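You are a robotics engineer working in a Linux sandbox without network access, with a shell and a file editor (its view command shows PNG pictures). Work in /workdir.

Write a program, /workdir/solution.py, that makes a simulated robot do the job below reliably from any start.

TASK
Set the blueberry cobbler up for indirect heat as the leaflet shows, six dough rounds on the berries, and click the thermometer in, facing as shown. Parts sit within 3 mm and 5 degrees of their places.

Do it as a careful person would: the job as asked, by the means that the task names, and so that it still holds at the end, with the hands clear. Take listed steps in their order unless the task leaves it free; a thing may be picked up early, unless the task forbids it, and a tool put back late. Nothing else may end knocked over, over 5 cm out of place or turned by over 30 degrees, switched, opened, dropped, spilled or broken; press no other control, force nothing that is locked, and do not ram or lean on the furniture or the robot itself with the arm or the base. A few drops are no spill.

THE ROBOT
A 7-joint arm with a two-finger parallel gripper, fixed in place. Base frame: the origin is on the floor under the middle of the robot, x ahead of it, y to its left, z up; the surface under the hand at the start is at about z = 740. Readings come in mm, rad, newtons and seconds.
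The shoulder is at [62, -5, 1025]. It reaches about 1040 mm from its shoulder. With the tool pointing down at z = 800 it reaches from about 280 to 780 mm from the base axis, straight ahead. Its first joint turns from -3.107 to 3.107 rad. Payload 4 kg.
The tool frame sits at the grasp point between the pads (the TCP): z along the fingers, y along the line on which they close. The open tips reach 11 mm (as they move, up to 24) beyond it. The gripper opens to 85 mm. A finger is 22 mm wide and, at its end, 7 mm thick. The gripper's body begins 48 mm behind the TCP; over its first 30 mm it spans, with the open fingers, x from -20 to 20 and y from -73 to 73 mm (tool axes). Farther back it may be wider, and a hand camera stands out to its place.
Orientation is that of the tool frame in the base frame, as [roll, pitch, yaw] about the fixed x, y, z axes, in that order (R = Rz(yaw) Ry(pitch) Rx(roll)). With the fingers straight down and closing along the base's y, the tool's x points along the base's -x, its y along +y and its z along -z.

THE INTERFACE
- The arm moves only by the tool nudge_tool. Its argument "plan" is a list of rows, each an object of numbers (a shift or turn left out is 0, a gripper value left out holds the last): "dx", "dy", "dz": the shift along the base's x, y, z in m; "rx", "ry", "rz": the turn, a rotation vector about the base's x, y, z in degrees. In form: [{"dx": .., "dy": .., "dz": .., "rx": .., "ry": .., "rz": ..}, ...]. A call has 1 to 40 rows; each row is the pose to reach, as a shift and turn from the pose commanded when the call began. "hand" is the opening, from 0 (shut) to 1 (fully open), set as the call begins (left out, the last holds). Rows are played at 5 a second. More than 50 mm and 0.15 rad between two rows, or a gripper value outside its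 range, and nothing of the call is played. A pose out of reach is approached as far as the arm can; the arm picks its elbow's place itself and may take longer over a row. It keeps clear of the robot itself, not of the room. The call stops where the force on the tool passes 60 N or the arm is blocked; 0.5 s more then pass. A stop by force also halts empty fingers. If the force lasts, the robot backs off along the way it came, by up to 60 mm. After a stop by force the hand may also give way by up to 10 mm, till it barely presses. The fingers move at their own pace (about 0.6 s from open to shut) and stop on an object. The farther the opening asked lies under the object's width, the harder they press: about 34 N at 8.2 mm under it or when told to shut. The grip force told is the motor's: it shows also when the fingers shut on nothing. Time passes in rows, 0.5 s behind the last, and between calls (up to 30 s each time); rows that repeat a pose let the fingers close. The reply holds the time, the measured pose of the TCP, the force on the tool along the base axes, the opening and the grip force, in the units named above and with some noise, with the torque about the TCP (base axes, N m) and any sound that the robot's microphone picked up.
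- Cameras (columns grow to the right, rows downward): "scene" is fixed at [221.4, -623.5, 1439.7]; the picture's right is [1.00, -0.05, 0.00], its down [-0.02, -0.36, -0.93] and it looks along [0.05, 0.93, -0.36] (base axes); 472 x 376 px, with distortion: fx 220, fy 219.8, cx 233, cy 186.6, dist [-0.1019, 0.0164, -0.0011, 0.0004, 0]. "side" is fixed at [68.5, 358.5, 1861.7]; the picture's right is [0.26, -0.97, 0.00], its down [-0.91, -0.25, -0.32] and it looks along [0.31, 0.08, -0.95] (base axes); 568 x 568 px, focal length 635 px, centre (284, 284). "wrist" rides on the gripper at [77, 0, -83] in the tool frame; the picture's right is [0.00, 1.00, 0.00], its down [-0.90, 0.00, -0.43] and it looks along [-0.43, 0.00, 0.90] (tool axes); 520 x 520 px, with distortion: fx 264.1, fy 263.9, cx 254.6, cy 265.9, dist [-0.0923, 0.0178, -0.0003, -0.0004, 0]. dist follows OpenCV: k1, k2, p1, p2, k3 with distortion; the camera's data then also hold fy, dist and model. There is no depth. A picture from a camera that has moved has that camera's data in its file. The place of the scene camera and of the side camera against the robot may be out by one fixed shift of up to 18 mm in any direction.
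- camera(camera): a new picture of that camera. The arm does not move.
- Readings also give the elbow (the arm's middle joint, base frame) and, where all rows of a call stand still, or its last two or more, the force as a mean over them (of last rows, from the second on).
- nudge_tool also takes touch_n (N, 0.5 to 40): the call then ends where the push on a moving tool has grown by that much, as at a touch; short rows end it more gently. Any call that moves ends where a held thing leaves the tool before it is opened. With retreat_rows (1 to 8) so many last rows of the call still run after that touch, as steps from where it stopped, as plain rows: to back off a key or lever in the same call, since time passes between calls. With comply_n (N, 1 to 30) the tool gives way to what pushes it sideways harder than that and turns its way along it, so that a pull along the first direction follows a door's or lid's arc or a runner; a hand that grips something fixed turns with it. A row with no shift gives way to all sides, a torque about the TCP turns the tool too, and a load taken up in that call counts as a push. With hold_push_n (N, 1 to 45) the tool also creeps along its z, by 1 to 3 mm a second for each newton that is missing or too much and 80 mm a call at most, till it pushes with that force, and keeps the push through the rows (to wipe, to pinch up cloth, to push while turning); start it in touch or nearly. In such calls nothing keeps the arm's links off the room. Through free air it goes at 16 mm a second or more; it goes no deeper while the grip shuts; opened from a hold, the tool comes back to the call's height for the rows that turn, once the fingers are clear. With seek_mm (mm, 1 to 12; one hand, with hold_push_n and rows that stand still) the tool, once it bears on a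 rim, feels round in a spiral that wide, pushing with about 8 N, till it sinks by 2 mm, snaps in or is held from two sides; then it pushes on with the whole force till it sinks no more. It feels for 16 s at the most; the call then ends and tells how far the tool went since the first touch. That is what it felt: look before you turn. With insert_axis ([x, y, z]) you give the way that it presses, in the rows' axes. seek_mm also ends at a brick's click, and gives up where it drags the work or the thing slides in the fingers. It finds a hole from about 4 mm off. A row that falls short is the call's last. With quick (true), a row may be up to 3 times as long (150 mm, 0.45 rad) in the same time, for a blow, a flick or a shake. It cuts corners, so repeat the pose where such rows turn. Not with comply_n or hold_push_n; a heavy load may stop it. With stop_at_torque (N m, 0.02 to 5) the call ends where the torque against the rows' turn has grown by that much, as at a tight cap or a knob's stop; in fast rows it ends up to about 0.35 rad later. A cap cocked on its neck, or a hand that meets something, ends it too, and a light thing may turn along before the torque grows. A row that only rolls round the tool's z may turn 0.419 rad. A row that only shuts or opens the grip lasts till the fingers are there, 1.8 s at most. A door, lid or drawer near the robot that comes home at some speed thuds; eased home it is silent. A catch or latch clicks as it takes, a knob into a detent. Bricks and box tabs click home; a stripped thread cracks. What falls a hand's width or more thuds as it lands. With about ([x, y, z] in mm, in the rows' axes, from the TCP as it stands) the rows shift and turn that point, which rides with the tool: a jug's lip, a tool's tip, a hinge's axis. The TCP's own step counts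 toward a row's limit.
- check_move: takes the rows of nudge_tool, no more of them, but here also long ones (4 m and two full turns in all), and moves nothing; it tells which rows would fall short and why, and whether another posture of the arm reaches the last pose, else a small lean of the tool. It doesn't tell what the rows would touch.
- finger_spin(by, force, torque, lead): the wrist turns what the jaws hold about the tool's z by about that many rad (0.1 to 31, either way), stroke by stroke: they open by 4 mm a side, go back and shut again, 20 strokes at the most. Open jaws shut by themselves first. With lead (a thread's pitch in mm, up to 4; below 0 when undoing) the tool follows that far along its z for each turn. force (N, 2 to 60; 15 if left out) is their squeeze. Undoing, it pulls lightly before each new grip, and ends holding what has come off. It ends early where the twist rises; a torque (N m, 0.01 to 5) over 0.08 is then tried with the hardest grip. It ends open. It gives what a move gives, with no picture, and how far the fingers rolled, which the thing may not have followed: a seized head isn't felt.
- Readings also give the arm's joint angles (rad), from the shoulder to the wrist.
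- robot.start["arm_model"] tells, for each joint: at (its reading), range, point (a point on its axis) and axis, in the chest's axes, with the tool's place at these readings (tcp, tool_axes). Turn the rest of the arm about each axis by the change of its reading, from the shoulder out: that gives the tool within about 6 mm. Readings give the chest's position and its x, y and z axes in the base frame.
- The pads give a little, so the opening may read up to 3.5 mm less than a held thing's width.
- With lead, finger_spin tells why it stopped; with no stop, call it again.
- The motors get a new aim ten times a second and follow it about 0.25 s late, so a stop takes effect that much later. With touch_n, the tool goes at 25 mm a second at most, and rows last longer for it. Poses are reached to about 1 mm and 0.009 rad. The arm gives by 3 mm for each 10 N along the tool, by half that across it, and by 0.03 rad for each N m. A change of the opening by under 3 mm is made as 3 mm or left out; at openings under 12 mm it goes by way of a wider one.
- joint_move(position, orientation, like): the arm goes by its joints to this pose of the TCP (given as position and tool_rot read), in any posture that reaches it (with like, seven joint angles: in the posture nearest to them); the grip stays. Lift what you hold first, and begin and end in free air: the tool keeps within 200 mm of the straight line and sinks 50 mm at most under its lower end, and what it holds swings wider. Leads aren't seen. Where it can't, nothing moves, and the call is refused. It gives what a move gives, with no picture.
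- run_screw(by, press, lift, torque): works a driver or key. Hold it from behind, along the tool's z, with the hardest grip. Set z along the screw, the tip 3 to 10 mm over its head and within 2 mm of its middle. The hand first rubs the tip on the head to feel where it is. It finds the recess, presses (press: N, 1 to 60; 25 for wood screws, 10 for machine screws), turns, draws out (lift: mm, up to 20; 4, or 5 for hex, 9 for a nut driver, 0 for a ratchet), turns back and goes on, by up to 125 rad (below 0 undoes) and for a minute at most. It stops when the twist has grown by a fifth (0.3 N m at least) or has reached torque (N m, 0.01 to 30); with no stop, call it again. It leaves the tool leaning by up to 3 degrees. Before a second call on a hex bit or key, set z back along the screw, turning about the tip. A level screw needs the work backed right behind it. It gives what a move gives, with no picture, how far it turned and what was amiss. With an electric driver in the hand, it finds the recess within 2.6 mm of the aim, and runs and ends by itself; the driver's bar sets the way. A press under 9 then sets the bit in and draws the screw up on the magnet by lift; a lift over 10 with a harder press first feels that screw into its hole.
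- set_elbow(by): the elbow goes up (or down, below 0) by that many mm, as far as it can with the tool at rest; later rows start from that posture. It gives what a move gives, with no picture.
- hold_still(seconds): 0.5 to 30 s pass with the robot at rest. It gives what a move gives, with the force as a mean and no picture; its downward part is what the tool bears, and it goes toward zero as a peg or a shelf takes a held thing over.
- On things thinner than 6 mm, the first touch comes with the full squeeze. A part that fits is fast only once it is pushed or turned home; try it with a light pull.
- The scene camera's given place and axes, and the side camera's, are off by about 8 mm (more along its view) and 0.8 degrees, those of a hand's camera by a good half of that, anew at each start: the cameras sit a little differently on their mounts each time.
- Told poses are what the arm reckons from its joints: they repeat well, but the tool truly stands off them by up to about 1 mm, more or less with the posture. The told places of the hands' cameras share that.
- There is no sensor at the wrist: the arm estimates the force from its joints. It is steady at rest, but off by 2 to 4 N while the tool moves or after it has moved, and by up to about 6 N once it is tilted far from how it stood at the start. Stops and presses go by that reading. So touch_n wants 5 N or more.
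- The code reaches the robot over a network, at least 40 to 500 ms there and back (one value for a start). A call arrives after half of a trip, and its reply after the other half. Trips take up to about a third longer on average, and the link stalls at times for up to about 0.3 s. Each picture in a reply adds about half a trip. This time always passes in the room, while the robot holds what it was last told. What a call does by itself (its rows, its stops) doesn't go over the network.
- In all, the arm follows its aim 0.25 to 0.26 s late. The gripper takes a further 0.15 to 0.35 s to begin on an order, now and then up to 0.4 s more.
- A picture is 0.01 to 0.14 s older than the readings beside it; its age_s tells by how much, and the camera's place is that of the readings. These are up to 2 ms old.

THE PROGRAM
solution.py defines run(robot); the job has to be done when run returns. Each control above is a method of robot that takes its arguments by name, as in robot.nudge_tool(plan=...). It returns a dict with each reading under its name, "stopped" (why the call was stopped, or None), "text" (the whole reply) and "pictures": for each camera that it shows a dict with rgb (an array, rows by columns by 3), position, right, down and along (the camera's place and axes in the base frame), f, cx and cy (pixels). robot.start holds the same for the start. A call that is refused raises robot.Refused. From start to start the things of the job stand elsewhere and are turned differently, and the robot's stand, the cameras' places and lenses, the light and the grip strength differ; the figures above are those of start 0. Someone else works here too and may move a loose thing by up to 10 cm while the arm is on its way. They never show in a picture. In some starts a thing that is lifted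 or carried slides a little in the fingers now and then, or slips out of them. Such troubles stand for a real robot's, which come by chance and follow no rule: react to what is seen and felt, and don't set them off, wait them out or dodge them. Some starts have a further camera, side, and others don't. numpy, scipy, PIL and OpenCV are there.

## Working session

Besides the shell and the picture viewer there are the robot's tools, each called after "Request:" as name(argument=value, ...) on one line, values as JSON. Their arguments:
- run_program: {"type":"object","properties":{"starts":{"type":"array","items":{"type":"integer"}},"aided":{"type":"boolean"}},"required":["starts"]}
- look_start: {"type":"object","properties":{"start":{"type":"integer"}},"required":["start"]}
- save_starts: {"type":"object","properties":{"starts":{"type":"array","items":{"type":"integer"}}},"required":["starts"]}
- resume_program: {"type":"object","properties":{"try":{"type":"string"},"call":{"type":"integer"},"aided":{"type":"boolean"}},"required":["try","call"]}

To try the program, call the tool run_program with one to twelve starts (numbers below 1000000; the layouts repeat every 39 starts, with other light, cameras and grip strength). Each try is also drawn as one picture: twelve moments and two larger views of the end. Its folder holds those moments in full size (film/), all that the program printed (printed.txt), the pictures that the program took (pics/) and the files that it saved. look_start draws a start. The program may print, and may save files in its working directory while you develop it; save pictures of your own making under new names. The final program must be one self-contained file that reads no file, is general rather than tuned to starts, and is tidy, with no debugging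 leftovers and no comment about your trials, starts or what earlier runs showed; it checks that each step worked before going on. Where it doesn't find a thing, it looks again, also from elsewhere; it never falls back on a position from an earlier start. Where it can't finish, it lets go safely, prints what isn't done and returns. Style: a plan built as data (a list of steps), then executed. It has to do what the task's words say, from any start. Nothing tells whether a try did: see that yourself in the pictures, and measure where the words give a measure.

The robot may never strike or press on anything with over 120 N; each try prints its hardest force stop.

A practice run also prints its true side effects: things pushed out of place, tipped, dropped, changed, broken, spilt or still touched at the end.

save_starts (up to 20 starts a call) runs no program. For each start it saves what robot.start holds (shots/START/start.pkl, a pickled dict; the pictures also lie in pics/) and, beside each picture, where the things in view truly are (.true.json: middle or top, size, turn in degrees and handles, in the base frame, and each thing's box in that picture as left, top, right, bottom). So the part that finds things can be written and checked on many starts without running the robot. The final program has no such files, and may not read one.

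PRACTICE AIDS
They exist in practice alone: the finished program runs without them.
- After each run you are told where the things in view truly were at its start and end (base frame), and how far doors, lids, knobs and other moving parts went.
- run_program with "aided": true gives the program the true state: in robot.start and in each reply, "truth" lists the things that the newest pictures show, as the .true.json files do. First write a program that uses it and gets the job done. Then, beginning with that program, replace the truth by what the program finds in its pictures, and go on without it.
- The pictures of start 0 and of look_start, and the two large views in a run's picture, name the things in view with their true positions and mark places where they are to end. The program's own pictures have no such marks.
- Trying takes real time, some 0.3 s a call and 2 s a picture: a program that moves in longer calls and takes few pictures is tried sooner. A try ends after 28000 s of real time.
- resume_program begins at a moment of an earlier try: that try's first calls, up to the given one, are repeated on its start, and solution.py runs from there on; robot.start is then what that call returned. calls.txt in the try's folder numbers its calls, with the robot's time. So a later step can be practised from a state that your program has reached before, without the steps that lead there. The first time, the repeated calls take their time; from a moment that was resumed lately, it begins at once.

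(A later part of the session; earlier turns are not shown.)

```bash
            shot = self.arm.shoot()
            shots.append(shot)
            best = best_fit(GRATE, [shot], search(GRATE, [shot], foot + 620 * ahead, 350, 3), vec(30, 30, 10, 1, 1, 15))
            log("far view", azimuth, best.support)  #dev
            if best.support > .8 and shot.shows(shot.project(apply(best.pose, GRATE.edges[0].points))).mean() > .8:
                self.grate = Thing(GRATE_PART, level(best.pose))
                self.things = [self.grate]
                return shots
        raise Trouble("the grate isn't to be found")

    def survey(self):
        """Finds the grate, how the camera sits on the hand, and all the other things."""
        self.arm.mount, self.things, self.walls = None, [], []
        shots = self.find_grate()
        close = [self.view(self.grate.top(), 315, spin, slant) for spin, slant in GRATE_VIEWS]
        shots += close + self.views(FIRST_SPOTS, 420)
        self.arm.mount = find_mount(shots)
        for shot in shots:
            shot.seat(self.arm.mount)
        grate = fit(GRATE, close, self.grate.pose, vec(30, 30, 10, .01, .01, 15), 10.)
        grate = best_fit(GRATE, close, [grate.pose @ shift(x) for x in (-20, 0, 20)], vec(30, 30, 10, .01, .01, 15))
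        ends = [level(grate.pose) @ spin for spin in self.grate.spins()]
        sockets = [fit(SOCKET, close, end @ shift(*SOCKET_PLACE), vec(1, 1, .1, .01, .01, .01), 3.).support for end in ends]
        log("grate", place(grate.pose), yaw(grate.pose), grate.support, sockets, len(shots))  #dev
        if grate.support < GRATE_PART.sure or max(sockets) < min(sockets) + .15:
            raise Trouble("the grate and its socket don't show clearly")
        self.grate.pose = ends[np.argmax(sockets)]
        self.table = self.grate.pose[2, 3]
        further = [ALL_SPOTS]
        for part, needed in WANTED:
            thing = Thing(part)
            pose = self.seek(thing, shots, place(self.grate.pose), 560)
            if pose is None and needed and further:
                shots += self.views(further.pop(), 320)
                pose = self.seek(thing, shots, place(self.grate.pose), 600)
            if pose is not None:
                thing.pose = pose
                self.things.append(thing)
                dev_truth("found", thing)  #dev
            elif needed:
                raise Trouble(f"a {thing.name} isn't to be found")
        self.fence_off()

    def fence_off(self):
        """The table is known to reach under all the things; what stands beyond them to the sides isn't known."""
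        points = np.vstack([surface(thing.solids(), 30) for thing in self.things])
        self.area = cv2.convexHull(points[:, :2].astype(np.float32))
        along = apply(inverse(self.grate.pose), points)[:, 0]
        self.walls = posed(self.grate.pose, [slab(200, 600, 0, 330, at=(x, 0)) for x in (along.min() - 270, along.max() + 270)])
EOF
cat > src/p7_job.py <<'EOF'


# ---------------------------------------------------------------------------------------------------- handling

class NoGrip(Trouble):
    pass


# `offset` is the held thing's pose in the tool's frame, `origin` the pose it was taken from.
Hold = namedtuple("Hold", "thing grip offset origin")
STACK = vec(-14, 0, 0)
STANDING_HEIGHT = 45.


class Job(Bench):
    def __init__(self, robot):
        super().__init__(robot)
        self.hold = None
        self.standing = False
        self.dial_up = False

    def choose(self, thing, grips, goals, limit=np.inf):
        """The grip and goal that are easiest and roomiest. The thing's pose is turned to suit the grip."""
        solids, best = self.solids(thing), None
        starts = [thing.pose @ spin for spin in thing.spins()]
        for grip in sorted(grips, key=lambda grip: grip.cost):
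            if grip.cost > limit:
                break
            taking = [risk(start @ grip.tool, grip.enter, solids) + gap(start @ grip.tool, self.arm.pose)[1] / 1500
                      for start in starts]
            if grip.cost + min(taking) < limit:
                leaving = [risk(goal @ grip.tool, grip.leave, solids) + tilt(level(goal) @ inverse(goal)) % 90 / 50 for goal in goals]
                if grip.cost + min(taking) + min(leaving) < limit:
                    limit = grip.cost + min(taking) + min(leaving)
                    best = grip, starts[np.argmin(taking)], goals[np.argmin(leaving)]
                    dev_choice = grip.cost, min(taking), min(leaving)  #dev
        if best is None:
            raise NoGrip(f"there is no way to take the {thing.name}")
        grip, thing.pose, goal = best
        log("  grip", thing.name, "lean", round(tilt(grip.tool @ turn("x", 180))), dev_choice)  #dev
        return grip, goal

    def close_on(self, thing, grip):
        """From just above a thing, goes down round it and shuts the fingers."""
        tool = thing.pose @ grip.tool
        self.arm.go(backed(tool, 32))
        self.arm.follow([tool], 40, touch_n=8)
        if gap(self.arm.pose, tool)[0] > 3:
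            self.arm.go(backed(self.arm.pose, 50))
            raise Trouble(f"the fingers met something on the way to the {thing.name}")
        self.arm.set_opening(grip.shut)
        self.hold = Hold(thing, grip, inverse(self.arm.pose) @ thing.pose, thing.pose)
        log("  shut", self.arm.opening, self.arm.reply["gripper_force"], self.arm.reply["wrist_force"], place(self.arm.pose) - place(tool))  #dev
        self.feel_hold()

    def take(self, thing, grips, goals, limit=np.inf):
        """Lifts a thing in a grip that suits one of the goals, and returns that goal."""
        shots = [self.locate(thing)]
        dev_truth("top", thing)  #dev
        for _ in range(3):
            grip, goal = self.choose(thing, grips, goals, limit)
            above = backed(thing.pose @ grip.tool, 50)
            if abs(self.arm.opening - grip.enter) > 2:
                self.arm.set_opening(grip.enter)
            if len(shots) > 1 and max(gap(above, self.arm.pose)) < 15:
                break
            self.travel(above)
            shots.insert(0, self.arm.shoot())
            near = fit(thing.part.shape, shots[:1], thing.pose, vec(10, 10, 3, 3, 3, 5))
            log("  near", near.support, gap(near.pose, thing.pose))  #dev
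            if near.support < thing.part.sure - .15 or gap(near.pose, thing.pose)[0] > 7:
                raise Trouble(f"the {thing.name} isn't where it was")
            thing.pose = self.sight(thing, [shots[0], shots[-1]], thing.pose).pose
            dev_truth("near", thing)  #dev
        self.close_on(thing, grip)
        self.arm.follow([backed(self.arm.pose, 20), shift(z=20) @ backed(self.arm.pose, 20)], 60)
        self.see_hold()
        return goal

    def feel_hold(self):
        thing, grip, offset, _ = self.hold
        thing.pose = self.arm.pose @ offset
        if not grip.reads[0] < self.arm.opening < grip.reads[1] or self.arm.reply["gripper_force"] < .7:
            self.release()
            raise Trouble(f"the {thing.name} isn't in the fingers")

    def see_hold(self):
        """Checks that the thing is still held, and measures how it sits in the fingers."""
        self.feel_hold()
        thing, grip, offset, _ = self.hold
        shot, tool = self.arm.shoot(), self.arm.pose
        pinch = vec(0, 0, fingertip(self.arm.opening) - 8)
        slips = [about(pinch, turn(axis, angle)) for axis in "xy" for angle in (-18, -12, -6, 6, 12, 18)]
        slips += [np.eye(4), shift(x=-6), shift(x=6), shift(z=6)]
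        seen = best_fit(thing.part.shape, [shot], [tool @ slip @ offset for slip in slips], thing.part.slip, 8.)
        dev_hold(self, seen)  #dev
        if seen.support > thing.part.sure - .2:
            thing.pose = seen.pose
            self.hold = self.hold._replace(offset=inverse(tool) @ seen.pose)
        return shot

    def way_to(self, goal):
        """The tool's way, low but clear of everything, that brings the held thing level over the goal."""
        thing, _, offset, _ = self.hold
        start, solids, tool = self.arm.pose @ offset, self.solids(thing), inverse(offset)
        points = np.vstack([apply(offset, surface(thing.part.solids, 20)), hand_points(round(self.arm.opening))])
        spin = wrap(heading((goal @ tool)[:3, 1]) - heading((start @ tool)[:3, 1]))
        righted = turn("z", -spin) @ goal
        righted[:3, 3] = place(start)
        if gap(start, righted)[1] < 30:
            start = righted
        shares = np.linspace(0, 1, 25)
        inward = unit((SHOULDER - (place(start) + place(goal)) / 2) * (1, 1, 0))
        best, most = None, 0.
        for extra, bow, total, (begin, end) in product((0, 20, 45, 80), (0, 60, -50, 130), (spin, spin - 360 * np.sign(spin)),
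                                                       ((0, 1), (.4, 1), (0, .6), (.3, .7))):
            height = max(start[2, 3], goal[2, 3]) + extra
            way = []
            for share in shares:
                turned = np.clip((share - begin) / (end - begin), 0, 1)
                pose = turn("z", total * turned) @ blend(start, righted, turned)
                pose[:3, 3] = place(start) + share * (place(goal) - place(start)) + 4 * share * (1 - share) * bow * inward
                pose[2, 3] = height
                way.append(pose @ tool)
            slack = min(0, ease(way[0]), ease(way[-1])) - .03
            joints = np.array([joints_for(pose) for pose in way])
            if min(map(ease, way)) < max(slack, -.25) or abs(np.diff(joints, axis=0)).max() > 1:
                continue
            room = clearances(swept(way, points), solids, 20.).min()
            if room > most:
                best, most = way, room
                dev_way = extra, bow, round(total), begin, end  #dev
            if room > 13:
                break
        if best is None:
            raise Trouble(f"there is no way to carry the {thing.name}")
        log("  way", dev_way, most)  #dev
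        return best

    def carry(self, goal):
        """Brings the held thing to a pose in free air, and looks at how it sits there."""
        for _ in range(3):
            way = self.way_to(goal)
            if all(gap(self.arm.pose, leg[-1])[0] < .5 or self.arm.follow(leg)
                   for leg in (way[:1], way[1:], [goal @ inverse(self.hold.offset)])):
                return self.see_hold()
            if "left" not in (self.arm.reply["stopped"] or ""):
                break
            self.see_hold()
        raise Trouble(f"the {self.hold.thing.name} couldn't be carried")

    def line_up(self, pose):
        """Brings the held thing exactly to a pose close by."""
        for _ in range(2):
            tool = pose @ inverse(self.hold.offset)
            if max(gap(self.arm.pose, tool)) > .4:
                self.arm.follow([tool], 60)

    def lower(self, goal, press, speed=40):
        """Sets the held thing down from above the goal, and tells by how much it stayed above it."""
        self.line_up(shift(z=10) @ goal)
        self.arm.follow([shift(z=-press) @ goal @ inverse(self.hold.offset)], speed, touch_n=10)
        self.hold.thing.pose = self.arm.pose @ self.hold.offset
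        log("  lowered", place(self.hold.thing.pose) - place(goal), self.arm.reply["wrist_force"])  #dev
        return self.hold.thing.pose[2, 3] - goal[2, 3]

    def release(self):
        grip, self.hold = self.hold.grip, None
        self.arm.set_opening(max(grip.leave, self.arm.opening + 3))
        self.arm.go(backed(self.arm.pose, 25), shift(z=35) @ backed(self.arm.pose, 25), speed=100)

    def move(self, thing, goals):
        goal = self.take(thing, thing.part.grips, goals)
        self.carry(shift(z=20) @ goal)
        self.lower(goal, 1 if thing.small else 3)
        self.release()

    def let_go(self):
        """After trouble: puts back what is still held, or else sets it down where it is."""
        if self.hold is None:
            return
        with suppress(Trouble):
            self.feel_hold()
            if gap(self.hold.thing.pose, self.hold.origin)[0] > 5:
                self.carry(shift(z=20) @ self.hold.origin)
        if self.hold is not None:
            self.arm.follow([shift(z=self.table + 5 - self.hold.thing.pose[2, 3]) @ self.arm.pose], 40, touch_n=8)
            self.hold.thing.pose = self.arm.pose @ self.hold.offset
            with suppress(Trouble):
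                self.release()

    # ------------------------------------------------------------------------------------------------ the stack

    def goal_of(self, thing):
        """Where a thing belongs. A dough round goes halfway between its places by the grate and by the dish."""
        goal = self.grate.pose @ shift(*STACK + (*thing.spot, thing.part.levels[-1]))
        if thing.part is ROUND_PART:
            dish = self.all_of(DISH_PART)[0]
            by_dish = min((apply(level(dish.pose) @ spin, (*thing.spot, 0)) for spin in dish.spins()),
                          key=lambda point: np.linalg.norm(point - place(goal)))
            goal[:2, 3] = (goal[:2, 3] + by_dish[:2]) / 2
        return goal

    def inspect(self):
        """Measures the grate and what is on top of it from straight above, and returns the things that are seen."""
        stacked = [thing for thing in self.things if thing.spot is not None]
        front = self.front()
        centre = apply(self.grate.pose, STACK + GRATE_TOP * UP)
        shot = self.view(centre, 300, wrap(yaw(front) + 90 - bearing(centre)))
        covers = [thing.footprint() for thing in stacked if not thing.small]
        grate = fit(GRATE, [shot], self.grate.pose, FLAT, 5., covers)
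        log("  grate", grate.support, gap(grate.pose, self.grate.pose))  #dev
        if grate.support < GRATE_PART.sure - .15:
            pose = best_fit(GRATE, [shot], search(GRATE, [shot], place(self.grate.pose), 120, 3), FLAT, 6., covers)
            if pose.support < GRATE_PART.sure:
                raise Trouble("the grate doesn't show clearly")
            grate = pose._replace(pose=min((pose.pose @ spin for spin in self.grate.spins()),
                                           key=lambda end: gap(end, self.grate.pose)[1]))
        self.grate.pose = level(grate.pose)
        seen = []
        for thing in stacked:
            above = [other.footprint() for other in stacked
                     if not other.small and other.part.levels[-1] > thing.part.levels[-1]]
            guess = shift(z=self.table + thing.part.levels[-1] - thing.pose[2, 3]) @ level(thing.pose)
            sighting = fit(thing.part.shape, [shot], guess, FLAT * (1, 1, 1, 1, 1, not thing.small) + .001, 6., above)
            if sighting.support > thing.part.sure - .1:
                thing.pose = sighting.pose
                seen.append(thing)
            dev_inspect(self, thing, sighting)  #dev
        return seen

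    def miss(self, thing):
        """By how much a thing is off its place: along x and y, and in degrees."""
        goal = self.goal_of(thing)
        return vec(*(place(thing.pose) - place(goal))[:2], 0 if thing.small else wrap(2 * (yaw(thing.pose) - yaw(goal))) / 2)

    def in_place(self, thing, limit):
        x, y, angle = self.miss(thing)
        return np.hypot(x, y) < limit and abs(angle) < limit

    def stack(self, part, spot=(0, 0)):
        """Puts a part in its place on the grate, and corrects it till it is seen to sit well."""
        thing = next((thing for thing in self.all_of(part) if thing.spot == spot), None)
        if thing is None:
            thing = max((thing for thing in self.all_of(part) if thing.spot is None), key=self.elbow_room)
            thing.spot = spot
        trim = np.zeros(3)
        for limit in (1.6, 1.9, 2.3, 2.7):
            goal = shift(*trim[:2]) @ self.goal_of(thing) @ turn("z", trim[2])
            self.move(thing, [goal @ spin for spin in thing.spins()])
            if thing in self.inspect():
                if self.in_place(thing, limit):
                    return
                if self.in_place(thing, 4):
                    trim -= .7 * self.miss(thing)
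        raise Trouble(f"the {thing.name} doesn't come to sit in its place")

    def elbow_room(self, thing):
        others = [solid for other in self.things if other is not thing and other.part is not BOARD_PART
                  for solid in other.solids()]
        return clearances(thing.top(), others, 100.).min()

    # ------------------------------------------------------------------------------------------------ the thermometer

    def lay_aside(self, thing):
        """Lays the thermometer flat on a free part of the table, turned so that it can be taken to stand it up."""
        solids = self.solids(thing)
        centre = vec(*place(self.grate.pose)[:2], self.table + thing.part.levels[0])
        spots = [centre + (x, y, 0) for x in range(-560, 561, 35) for y in range(-560, 561, 35)]
        spots = [spot for spot in spots if cv2.pointPolygonTest(self.area, tuple(spot[:2]), True) > 35]
        spots.sort(key=lambda spot: abs(np.linalg.norm(spot - SHOULDER) - 650) / 20 - clearances(spot, solids[1:], 80.).min())
        poses = [shift(*spot) @ turn("z", bearing(spot) + angle) for spot in spots[:12] for angle in range(-90, 91, 30)]
        body, grip = surface(thing.part.solids, 12), STANDING_GRIPS[0]
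        poses = [pose for pose in poses if clearances(apply(pose, body), solids[1:]).min() > 10]
        poses.sort(key=lambda pose: risk(pose @ grip.tool, grip.enter, solids))
        goals = [shift(z=23 * sine(angle)) @ pose @ turn("y", -angle) for pose in poses[:8] for angle in (0, 12, 24)]
        if not goals:
            raise Trouble("there is no free place for the thermometer")
        self.move(thing, goals)

    def clear_parts(self):
        """Takes the thermometer away where it leans on a part that is to be lifted."""
        thing, = self.all_of(THERMOMETER_PART)
        parts = [solid for other in self.things if other.part.grips and not other.small for solid in other.solids()]
        if tilt(thing.pose) > 15 and clearances(surface(thing.solids(), 8), parts).min() < 8:
            self.lay_aside(thing)

    def in_socket(self, angle):
        """The thermometer standing loosely in the socket, its top side facing this way from the grate's x."""
        return self.grate.pose @ shift(*SOCKET_PLACE + STANDING_HEIGHT * UP) @ turn("z", angle) @ UPRIGHT

    def stands_in_socket(self, pose):
        tip = apply(inverse(self.grate.pose) @ pose, (54, 0, 0)) - SOCKET_PLACE
        log("  tip", tip, tilt(pose @ inverse(UPRIGHT)))  #dev
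        return np.hypot(*tip[:2]) < 5 and tip[2] < -5 and tilt(pose @ inverse(UPRIGHT)) < 12

    def stand_thermometer(self, thing):
        goals = [self.in_socket(angle) for angle in range(0, 360, 15)]
        thing.spot = None
        try:
            goal = self.take(thing, STANDING_GRIPS, goals, 1.8)
        except NoGrip:
            self.lay_aside(thing)
            goal = self.take(thing, STANDING_GRIPS, goals)
        self.dial_up = shows_print(self.carry(shift(z=24) @ goal), thing.pose)
        for offset in (0, 0, 3, -3, 6, -6):
            aim = goal @ shift(z=offset)
            self.line_up(shift(z=16) @ aim)
            self.see_hold()
            self.line_up(shift(z=16) @ aim)
            self.arm.follow([aim @ inverse(self.hold.offset)], 12, touch_n=7)
            self.see_hold()
            if self.stands_in_socket(thing.pose):
                self.release()
                thing.pose = goal
                return
            self.arm.go(shift(z=20) @ self.arm.pose, speed=60)
            self.see_hold()
        raise Trouble("the thermometer doesn't go into the socket")

    def press(self, depth):
        """Pushes down step by step till it clicks, and tells whether it did."""
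        for _ in range(int(depth / 2)):
            self.arm.nudge([shift(z=-2) @ self.arm.pose] * 2)
            log("  press", self.arm.pose[2, 3] - self.table, self.arm.reply["wrist_force"])  #dev
            if self.arm.heard_click():
                self.arm.nudge([shift(z=-1.5) @ self.arm.pose] * 2)
                return True
            if self.arm.reply["stopped"] or self.arm.reply["wrist_force"][2] > 48:
                break
        return False

    def click_in(self):
        """Stands the thermometer in the socket, turns its dial to the front and presses it home."""
        thing, = self.all_of(THERMOMETER_PART)
        if not self.standing:
            self.stand_thermometer(thing)
        self.standing = False
        grip, goal = self.choose(thing, FACE_GRIPS, [self.in_socket(-90 if self.dial_up else 90)])
        self.arm.set_opening(grip.enter)
        self.travel(backed(thing.pose @ grip.tool, 50))
        self.close_on(thing, grip)
        start = self.arm.pose
        spin = wrap(heading((goal @ grip.tool)[:3, 1]) - heading(start[:3, 1]))
        ways = [[about(place(goal), turn("z", angle)) @ start for angle in np.linspace(0, total, 30)]
                for total in (spin, spin - 360 * np.sign(spin))]
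        self.arm.go(*max(ways, key=lambda way: min(0, *map(ease, way))))
        clicked = self.press(20)
        self.release()
        thing.pose, self.standing = goal, True
        if not clicked:
            self.arm.set_opening(0)
            poke = goal @ grip.tool
            self.travel(shift(z=30) @ poke)
            self.arm.follow([shift(z=12) @ poke], 30, touch_n=8)
            clicked = self.press(30)
            self.arm.go(shift(z=60) @ self.arm.pose)
        if not clicked:
            raise Trouble("the thermometer doesn't click in")

    def look_over(self):
        """Checks the finished stack, and puts right a dough round that has been pushed aside."""
        seen = self.inspect()
        for thing in self.all_of(ROUND_PART):
            if thing not in seen or not self.in_place(thing, 2.7):
                self.stack(ROUND_PART, thing.spot)
EOF
cat > src/p8_plan.py <<'EOF'


# ---------------------------------------------------------------------------------------------------- the plan

Step = namedtuple("Step", "aim action arguments", defaults=((),))
PLAN = [
    Step("finding the grate and the parts", Job.survey),
    Step("freeing the parts to be lifted", Job.clear_parts),
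    Step("the heat shield on the grate", Job.stack, (SHIELD_PART,)),
    Step("the trivet in the shield", Job.stack, (TRIVET_PART,)),
    Step("the dish on the trivet", Job.stack, (DISH_PART,)),
    *[Step(f"the {row} {column} dough round", Job.stack, (ROUND_PART, (x, y)))
      for row, y in (("front", -28), ("back", 28)) for column, x in (("middle", 0), ("left", -56), ("right", 56))],
    Step("the thermometer clicked in, facing the front", Job.click_in),
    Step("the last look over the cobbler", Job.look_over),
]
ATTEMPTS = 6


def carry_out(job, step):
    for _ in range(ATTEMPTS):
        try:
            step.action(job, *step.arguments)
            return True
        except (Trouble, job.arm.robot.Refused) as trouble:
            print(f"Trouble with {step.aim}: {trouble}.")
            job.let_go()
    return False


def run(robot):
    job = Job(robot)
    plan = dev_start(job, PLAN)  #dev
    for number, step in enumerate(PLAN):
        if step not in plan: continue  #dev
        dev_step(job, step)  #dev
        if not carry_out(job, step):
            print("Not done: " + "; ".join(step.aim for step in PLAN[number:]) + ".")
            return
    dev_step(job, None)  #dev
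    print("Done.")
EOF
sed -i 's/^from functools import lru_cache/from contextlib import suppress\nfrom functools import lru_cache\nfrom itertools import product/' src/p1_geometry.py
cat > dev/hooks.py <<'EOF'


# ---- dev hooks
import pickle, time, os
np.set_printoptions(precision=1, suppress=True, linewidth=250)
DEV = dict(n=0, truth=[], arm=None, log=None)
RESUME = None
def fmt(v):
    if isinstance(v, (float, np.floating)): return '%.2f' % v
    if isinstance(v, (tuple, list)): return '(' + ' '.join(fmt(x) for x in v) + ')'
    return str(v)
def log(*a):
    if DEV['log'] is None: DEV['log'] = open('log.txt', 'a')
    DEV['log'].write(' '.join(fmt(x) for x in a) + '\n'); DEV['log'].flush()
_print = print
def print(*a):
    _print(*a); log('!!', *a)
def dev_shot(arm, reply, shot):
    DEV['n'] += 1; DEV['truth'] = reply.get('truth') or []
    pic = dict(reply['pictures']['wrist']); pic['rgb'] = cv2.imencode('.png', pic['rgb'])[1]
    with open('shots.pkl', 'ab') as f: pickle.dump(dict(n=DEV['n'], pic=pic, opening=arm.opening, mount=arm.mount, truth=DEV['truth'], tool=arm.pose, t=arm.reply['time_s']), f)
def dev_nudge(arm, poses, options):
    r = arm.reply; heard = [l for l in r['text'].splitlines() if l.startswith('heard')]
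    if r['stopped'] or heard or 'out of reach' in r['text']:
        log('    nudge', r['time_s'], r['stopped'], heard, 'reach!' * ('out of reach' in r['text']), gap(arm.pose, poses[-1]), r['wrist_force'], r['opening'], r['gripper_force'])
def true_of(thing, pose):
    key = {'heat shield': 'shield', 'dough round': 'round', 'grate': 'baking', 'block': 'stand'}.get(thing.name, thing.name)
    mid = apply(pose, {'thermometer': (15.5, 0, 0), 'leaflet': (0, 96, 132), 'grate': (0, 0, 17)}.get(thing.name, (0, 0, thing.part.shape.size[2] / 2)))
    L = [t for t in DEV['truth'] if key in t['name']]
    if not L: return ''
    t = min(L, key=lambda t: np.linalg.norm(mid - t['centre']))
    return 'err %s yaw %.1f truetilt %s' % (mid - t['centre'], 0 if thing.name == 'dough round' else wrap(2 * (yaw(pose) - t['yaw'] - 90 * (thing.name == 'thermometer'))) / 2, t['tilt'])
def dev_truth(tag, thing):
    log('  #%d' % DEV['n'], tag, thing.name, place(thing.pose), 'tilt %.1f' % tilt(thing.pose), true_of(thing, thing.pose))
def dev_seek(thing, sightings):
    log('    seek', thing.name, [s.support for s in sightings])
def dev_hold(job, seen):
    h = job.hold; d = inverse(job.arm.pose) @ seen.pose; pin = apply(inverse(h.offset), (0, 0, 15))
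    log('  #%d' % DEV['n'], 'hold', seen.support, 'slip', apply(d, pin) - (0, 0, 15), rotation_between(h.offset, d), job.arm.opening, job.arm.reply['gripper_force'], true_of(h.thing, seen.pose))
    with open('holds.pkl', 'ab') as f: pickle.dump(dict(n=DEV['n'], name=h.thing.name, expected=job.arm.pose @ h.offset, seen=seen.pose), f)
def dev_inspect(job, thing, sighting):
    log('  #%d' % DEV['n'], 'sits', thing.name, thing.spot, sighting.support, job.miss(thing), true_of(thing, sighting.pose))
PARTS = {p.shape.name: p for p in (GRATE_PART, SHIELD_PART, TRIVET_PART, DISH_PART, ROUND_PART, THERMOMETER_PART, BOARD_PART, BLOCK_PART, LEAFLET_PART)}
def dev_step(job, step):
    log('==', step and step.aim, 't', job.arm.reply['time_s'])
    state = dict(aim=step and step.aim, t=job.arm.reply['time_s'], mount=job.arm.mount, table=job.table, area=job.area, walls=[tuple(w) for w in job.walls], things=[(t.name, t.pose, t.spot) for t in job.things])
    with open('states.pkl', 'ab') as f: pickle.dump(state, f)
def dev_start(job, plan):
    if RESUME is None: return plan
    s = pickle.loads(RESUME); job.arm.mount = s['mount']; job.table = s['table']; job.area = s['area']; job.walls = [Solid(*w) for w in s['walls']]
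    for n, pose, spot in s['things']:
        t = Thing(PARTS[n], pose); t.spot = spot; job.things.append(t)
    job.grate = job.things[0]
    return plan[[p.aim for p in plan].index(s['aim']):]
EOF
cat > build.py <<'EOF'
"""build.py [final] | [resume RUN AIM-PART]"""
import glob, sys, pickle
src = ''.join(open(f).read() for f in sorted(glob.glob('/workdir/src/p*.py')))
if 'final' in sys.argv:
    src = ''.join(l for l in src.splitlines(True) if not l.rstrip().endswith('#dev'))
else:
    src += open('/workdir/dev/hooks.py').read()
    if 'resume' in sys.argv:
        f = open(f'/workdir/runs/{sys.argv[2]}/states.pkl', 'rb')
        while True:
            s = pickle.load(f)
            if sys.argv[3] in s['aim']: break
        src += 'RESUME = %r\n' % pickle.dumps(s)
        calls = [l.split() for l in open(f'/workdir/runs/{sys.argv[2]}/calls.txt')]
        print(s['aim'], s['t'], [c for c in calls if abs(float(c[1]) - s['t']) < 1])
compile(src, 'solution.py', 'exec')
open('/workdir/solution.py', 'w').write(src)
EOF
python3 build.py && python3 -c "
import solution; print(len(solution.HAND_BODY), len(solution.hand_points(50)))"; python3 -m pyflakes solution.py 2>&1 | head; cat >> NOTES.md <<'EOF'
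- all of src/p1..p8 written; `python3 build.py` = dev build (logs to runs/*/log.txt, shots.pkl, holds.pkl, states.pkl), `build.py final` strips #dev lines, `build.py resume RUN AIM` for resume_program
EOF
```

```text
360 660
python3.13: No module named pyflakes
```

```bash
cd /workdir; ls; ls src dev runs; wc -l src/*.py dev/hooks.py build.py
```

```text
build.py
dev
pics
runs
shots
solution.py
src
start0
dev:
base.py
cal.pkl
cal.py
collect.py
hooks.py
lib.py
mounts.pkl
ovl.py
rect.py
sheet0.png
sheet12.png
sheet24.png
sheet36.png
survey.py
t1.py
t10.py
t11.py
t12.py
t13.py
t14.py
t15.py
t16.py
t17.py
t18.py
t19.py
t2.py
t20.py
t3.py
t4.py
t5.py
t6.py
t7.py
t8.py
t9.py
v.png
v2.png

runs:
002_start1
004_start0
005_start0
006_start15
007_start15
008_start7
009_start20
009_start4
010_start32
011_start15
012_start15
013_start15
014_start0
014_start3
015_start40
015_start41
015_start43
015_start44
015_start45
015_start46
015_start47
015_start48
015_start49
015_start50
015_start51
015_start52

src:
p1_geometry.py
p2_vision.py
p2z_calib.py
p3_room.py
p4_arm.py
p5_parts.py
p6_looking.py
p7_job.py
p8_plan.py
  155 src/p1_geometry.py
  403 src/p2_vision.py
   46 src/p2z_calib.py
   86 src/p3_room.py
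   77 src/p4_arm.py
   82 src/p5_parts.py
  190 src/p6_looking.py
  366 src/p7_job.py
   41 src/p8_plan.py
   54 dev/hooks.py
   17 build.py
 1517 total
```

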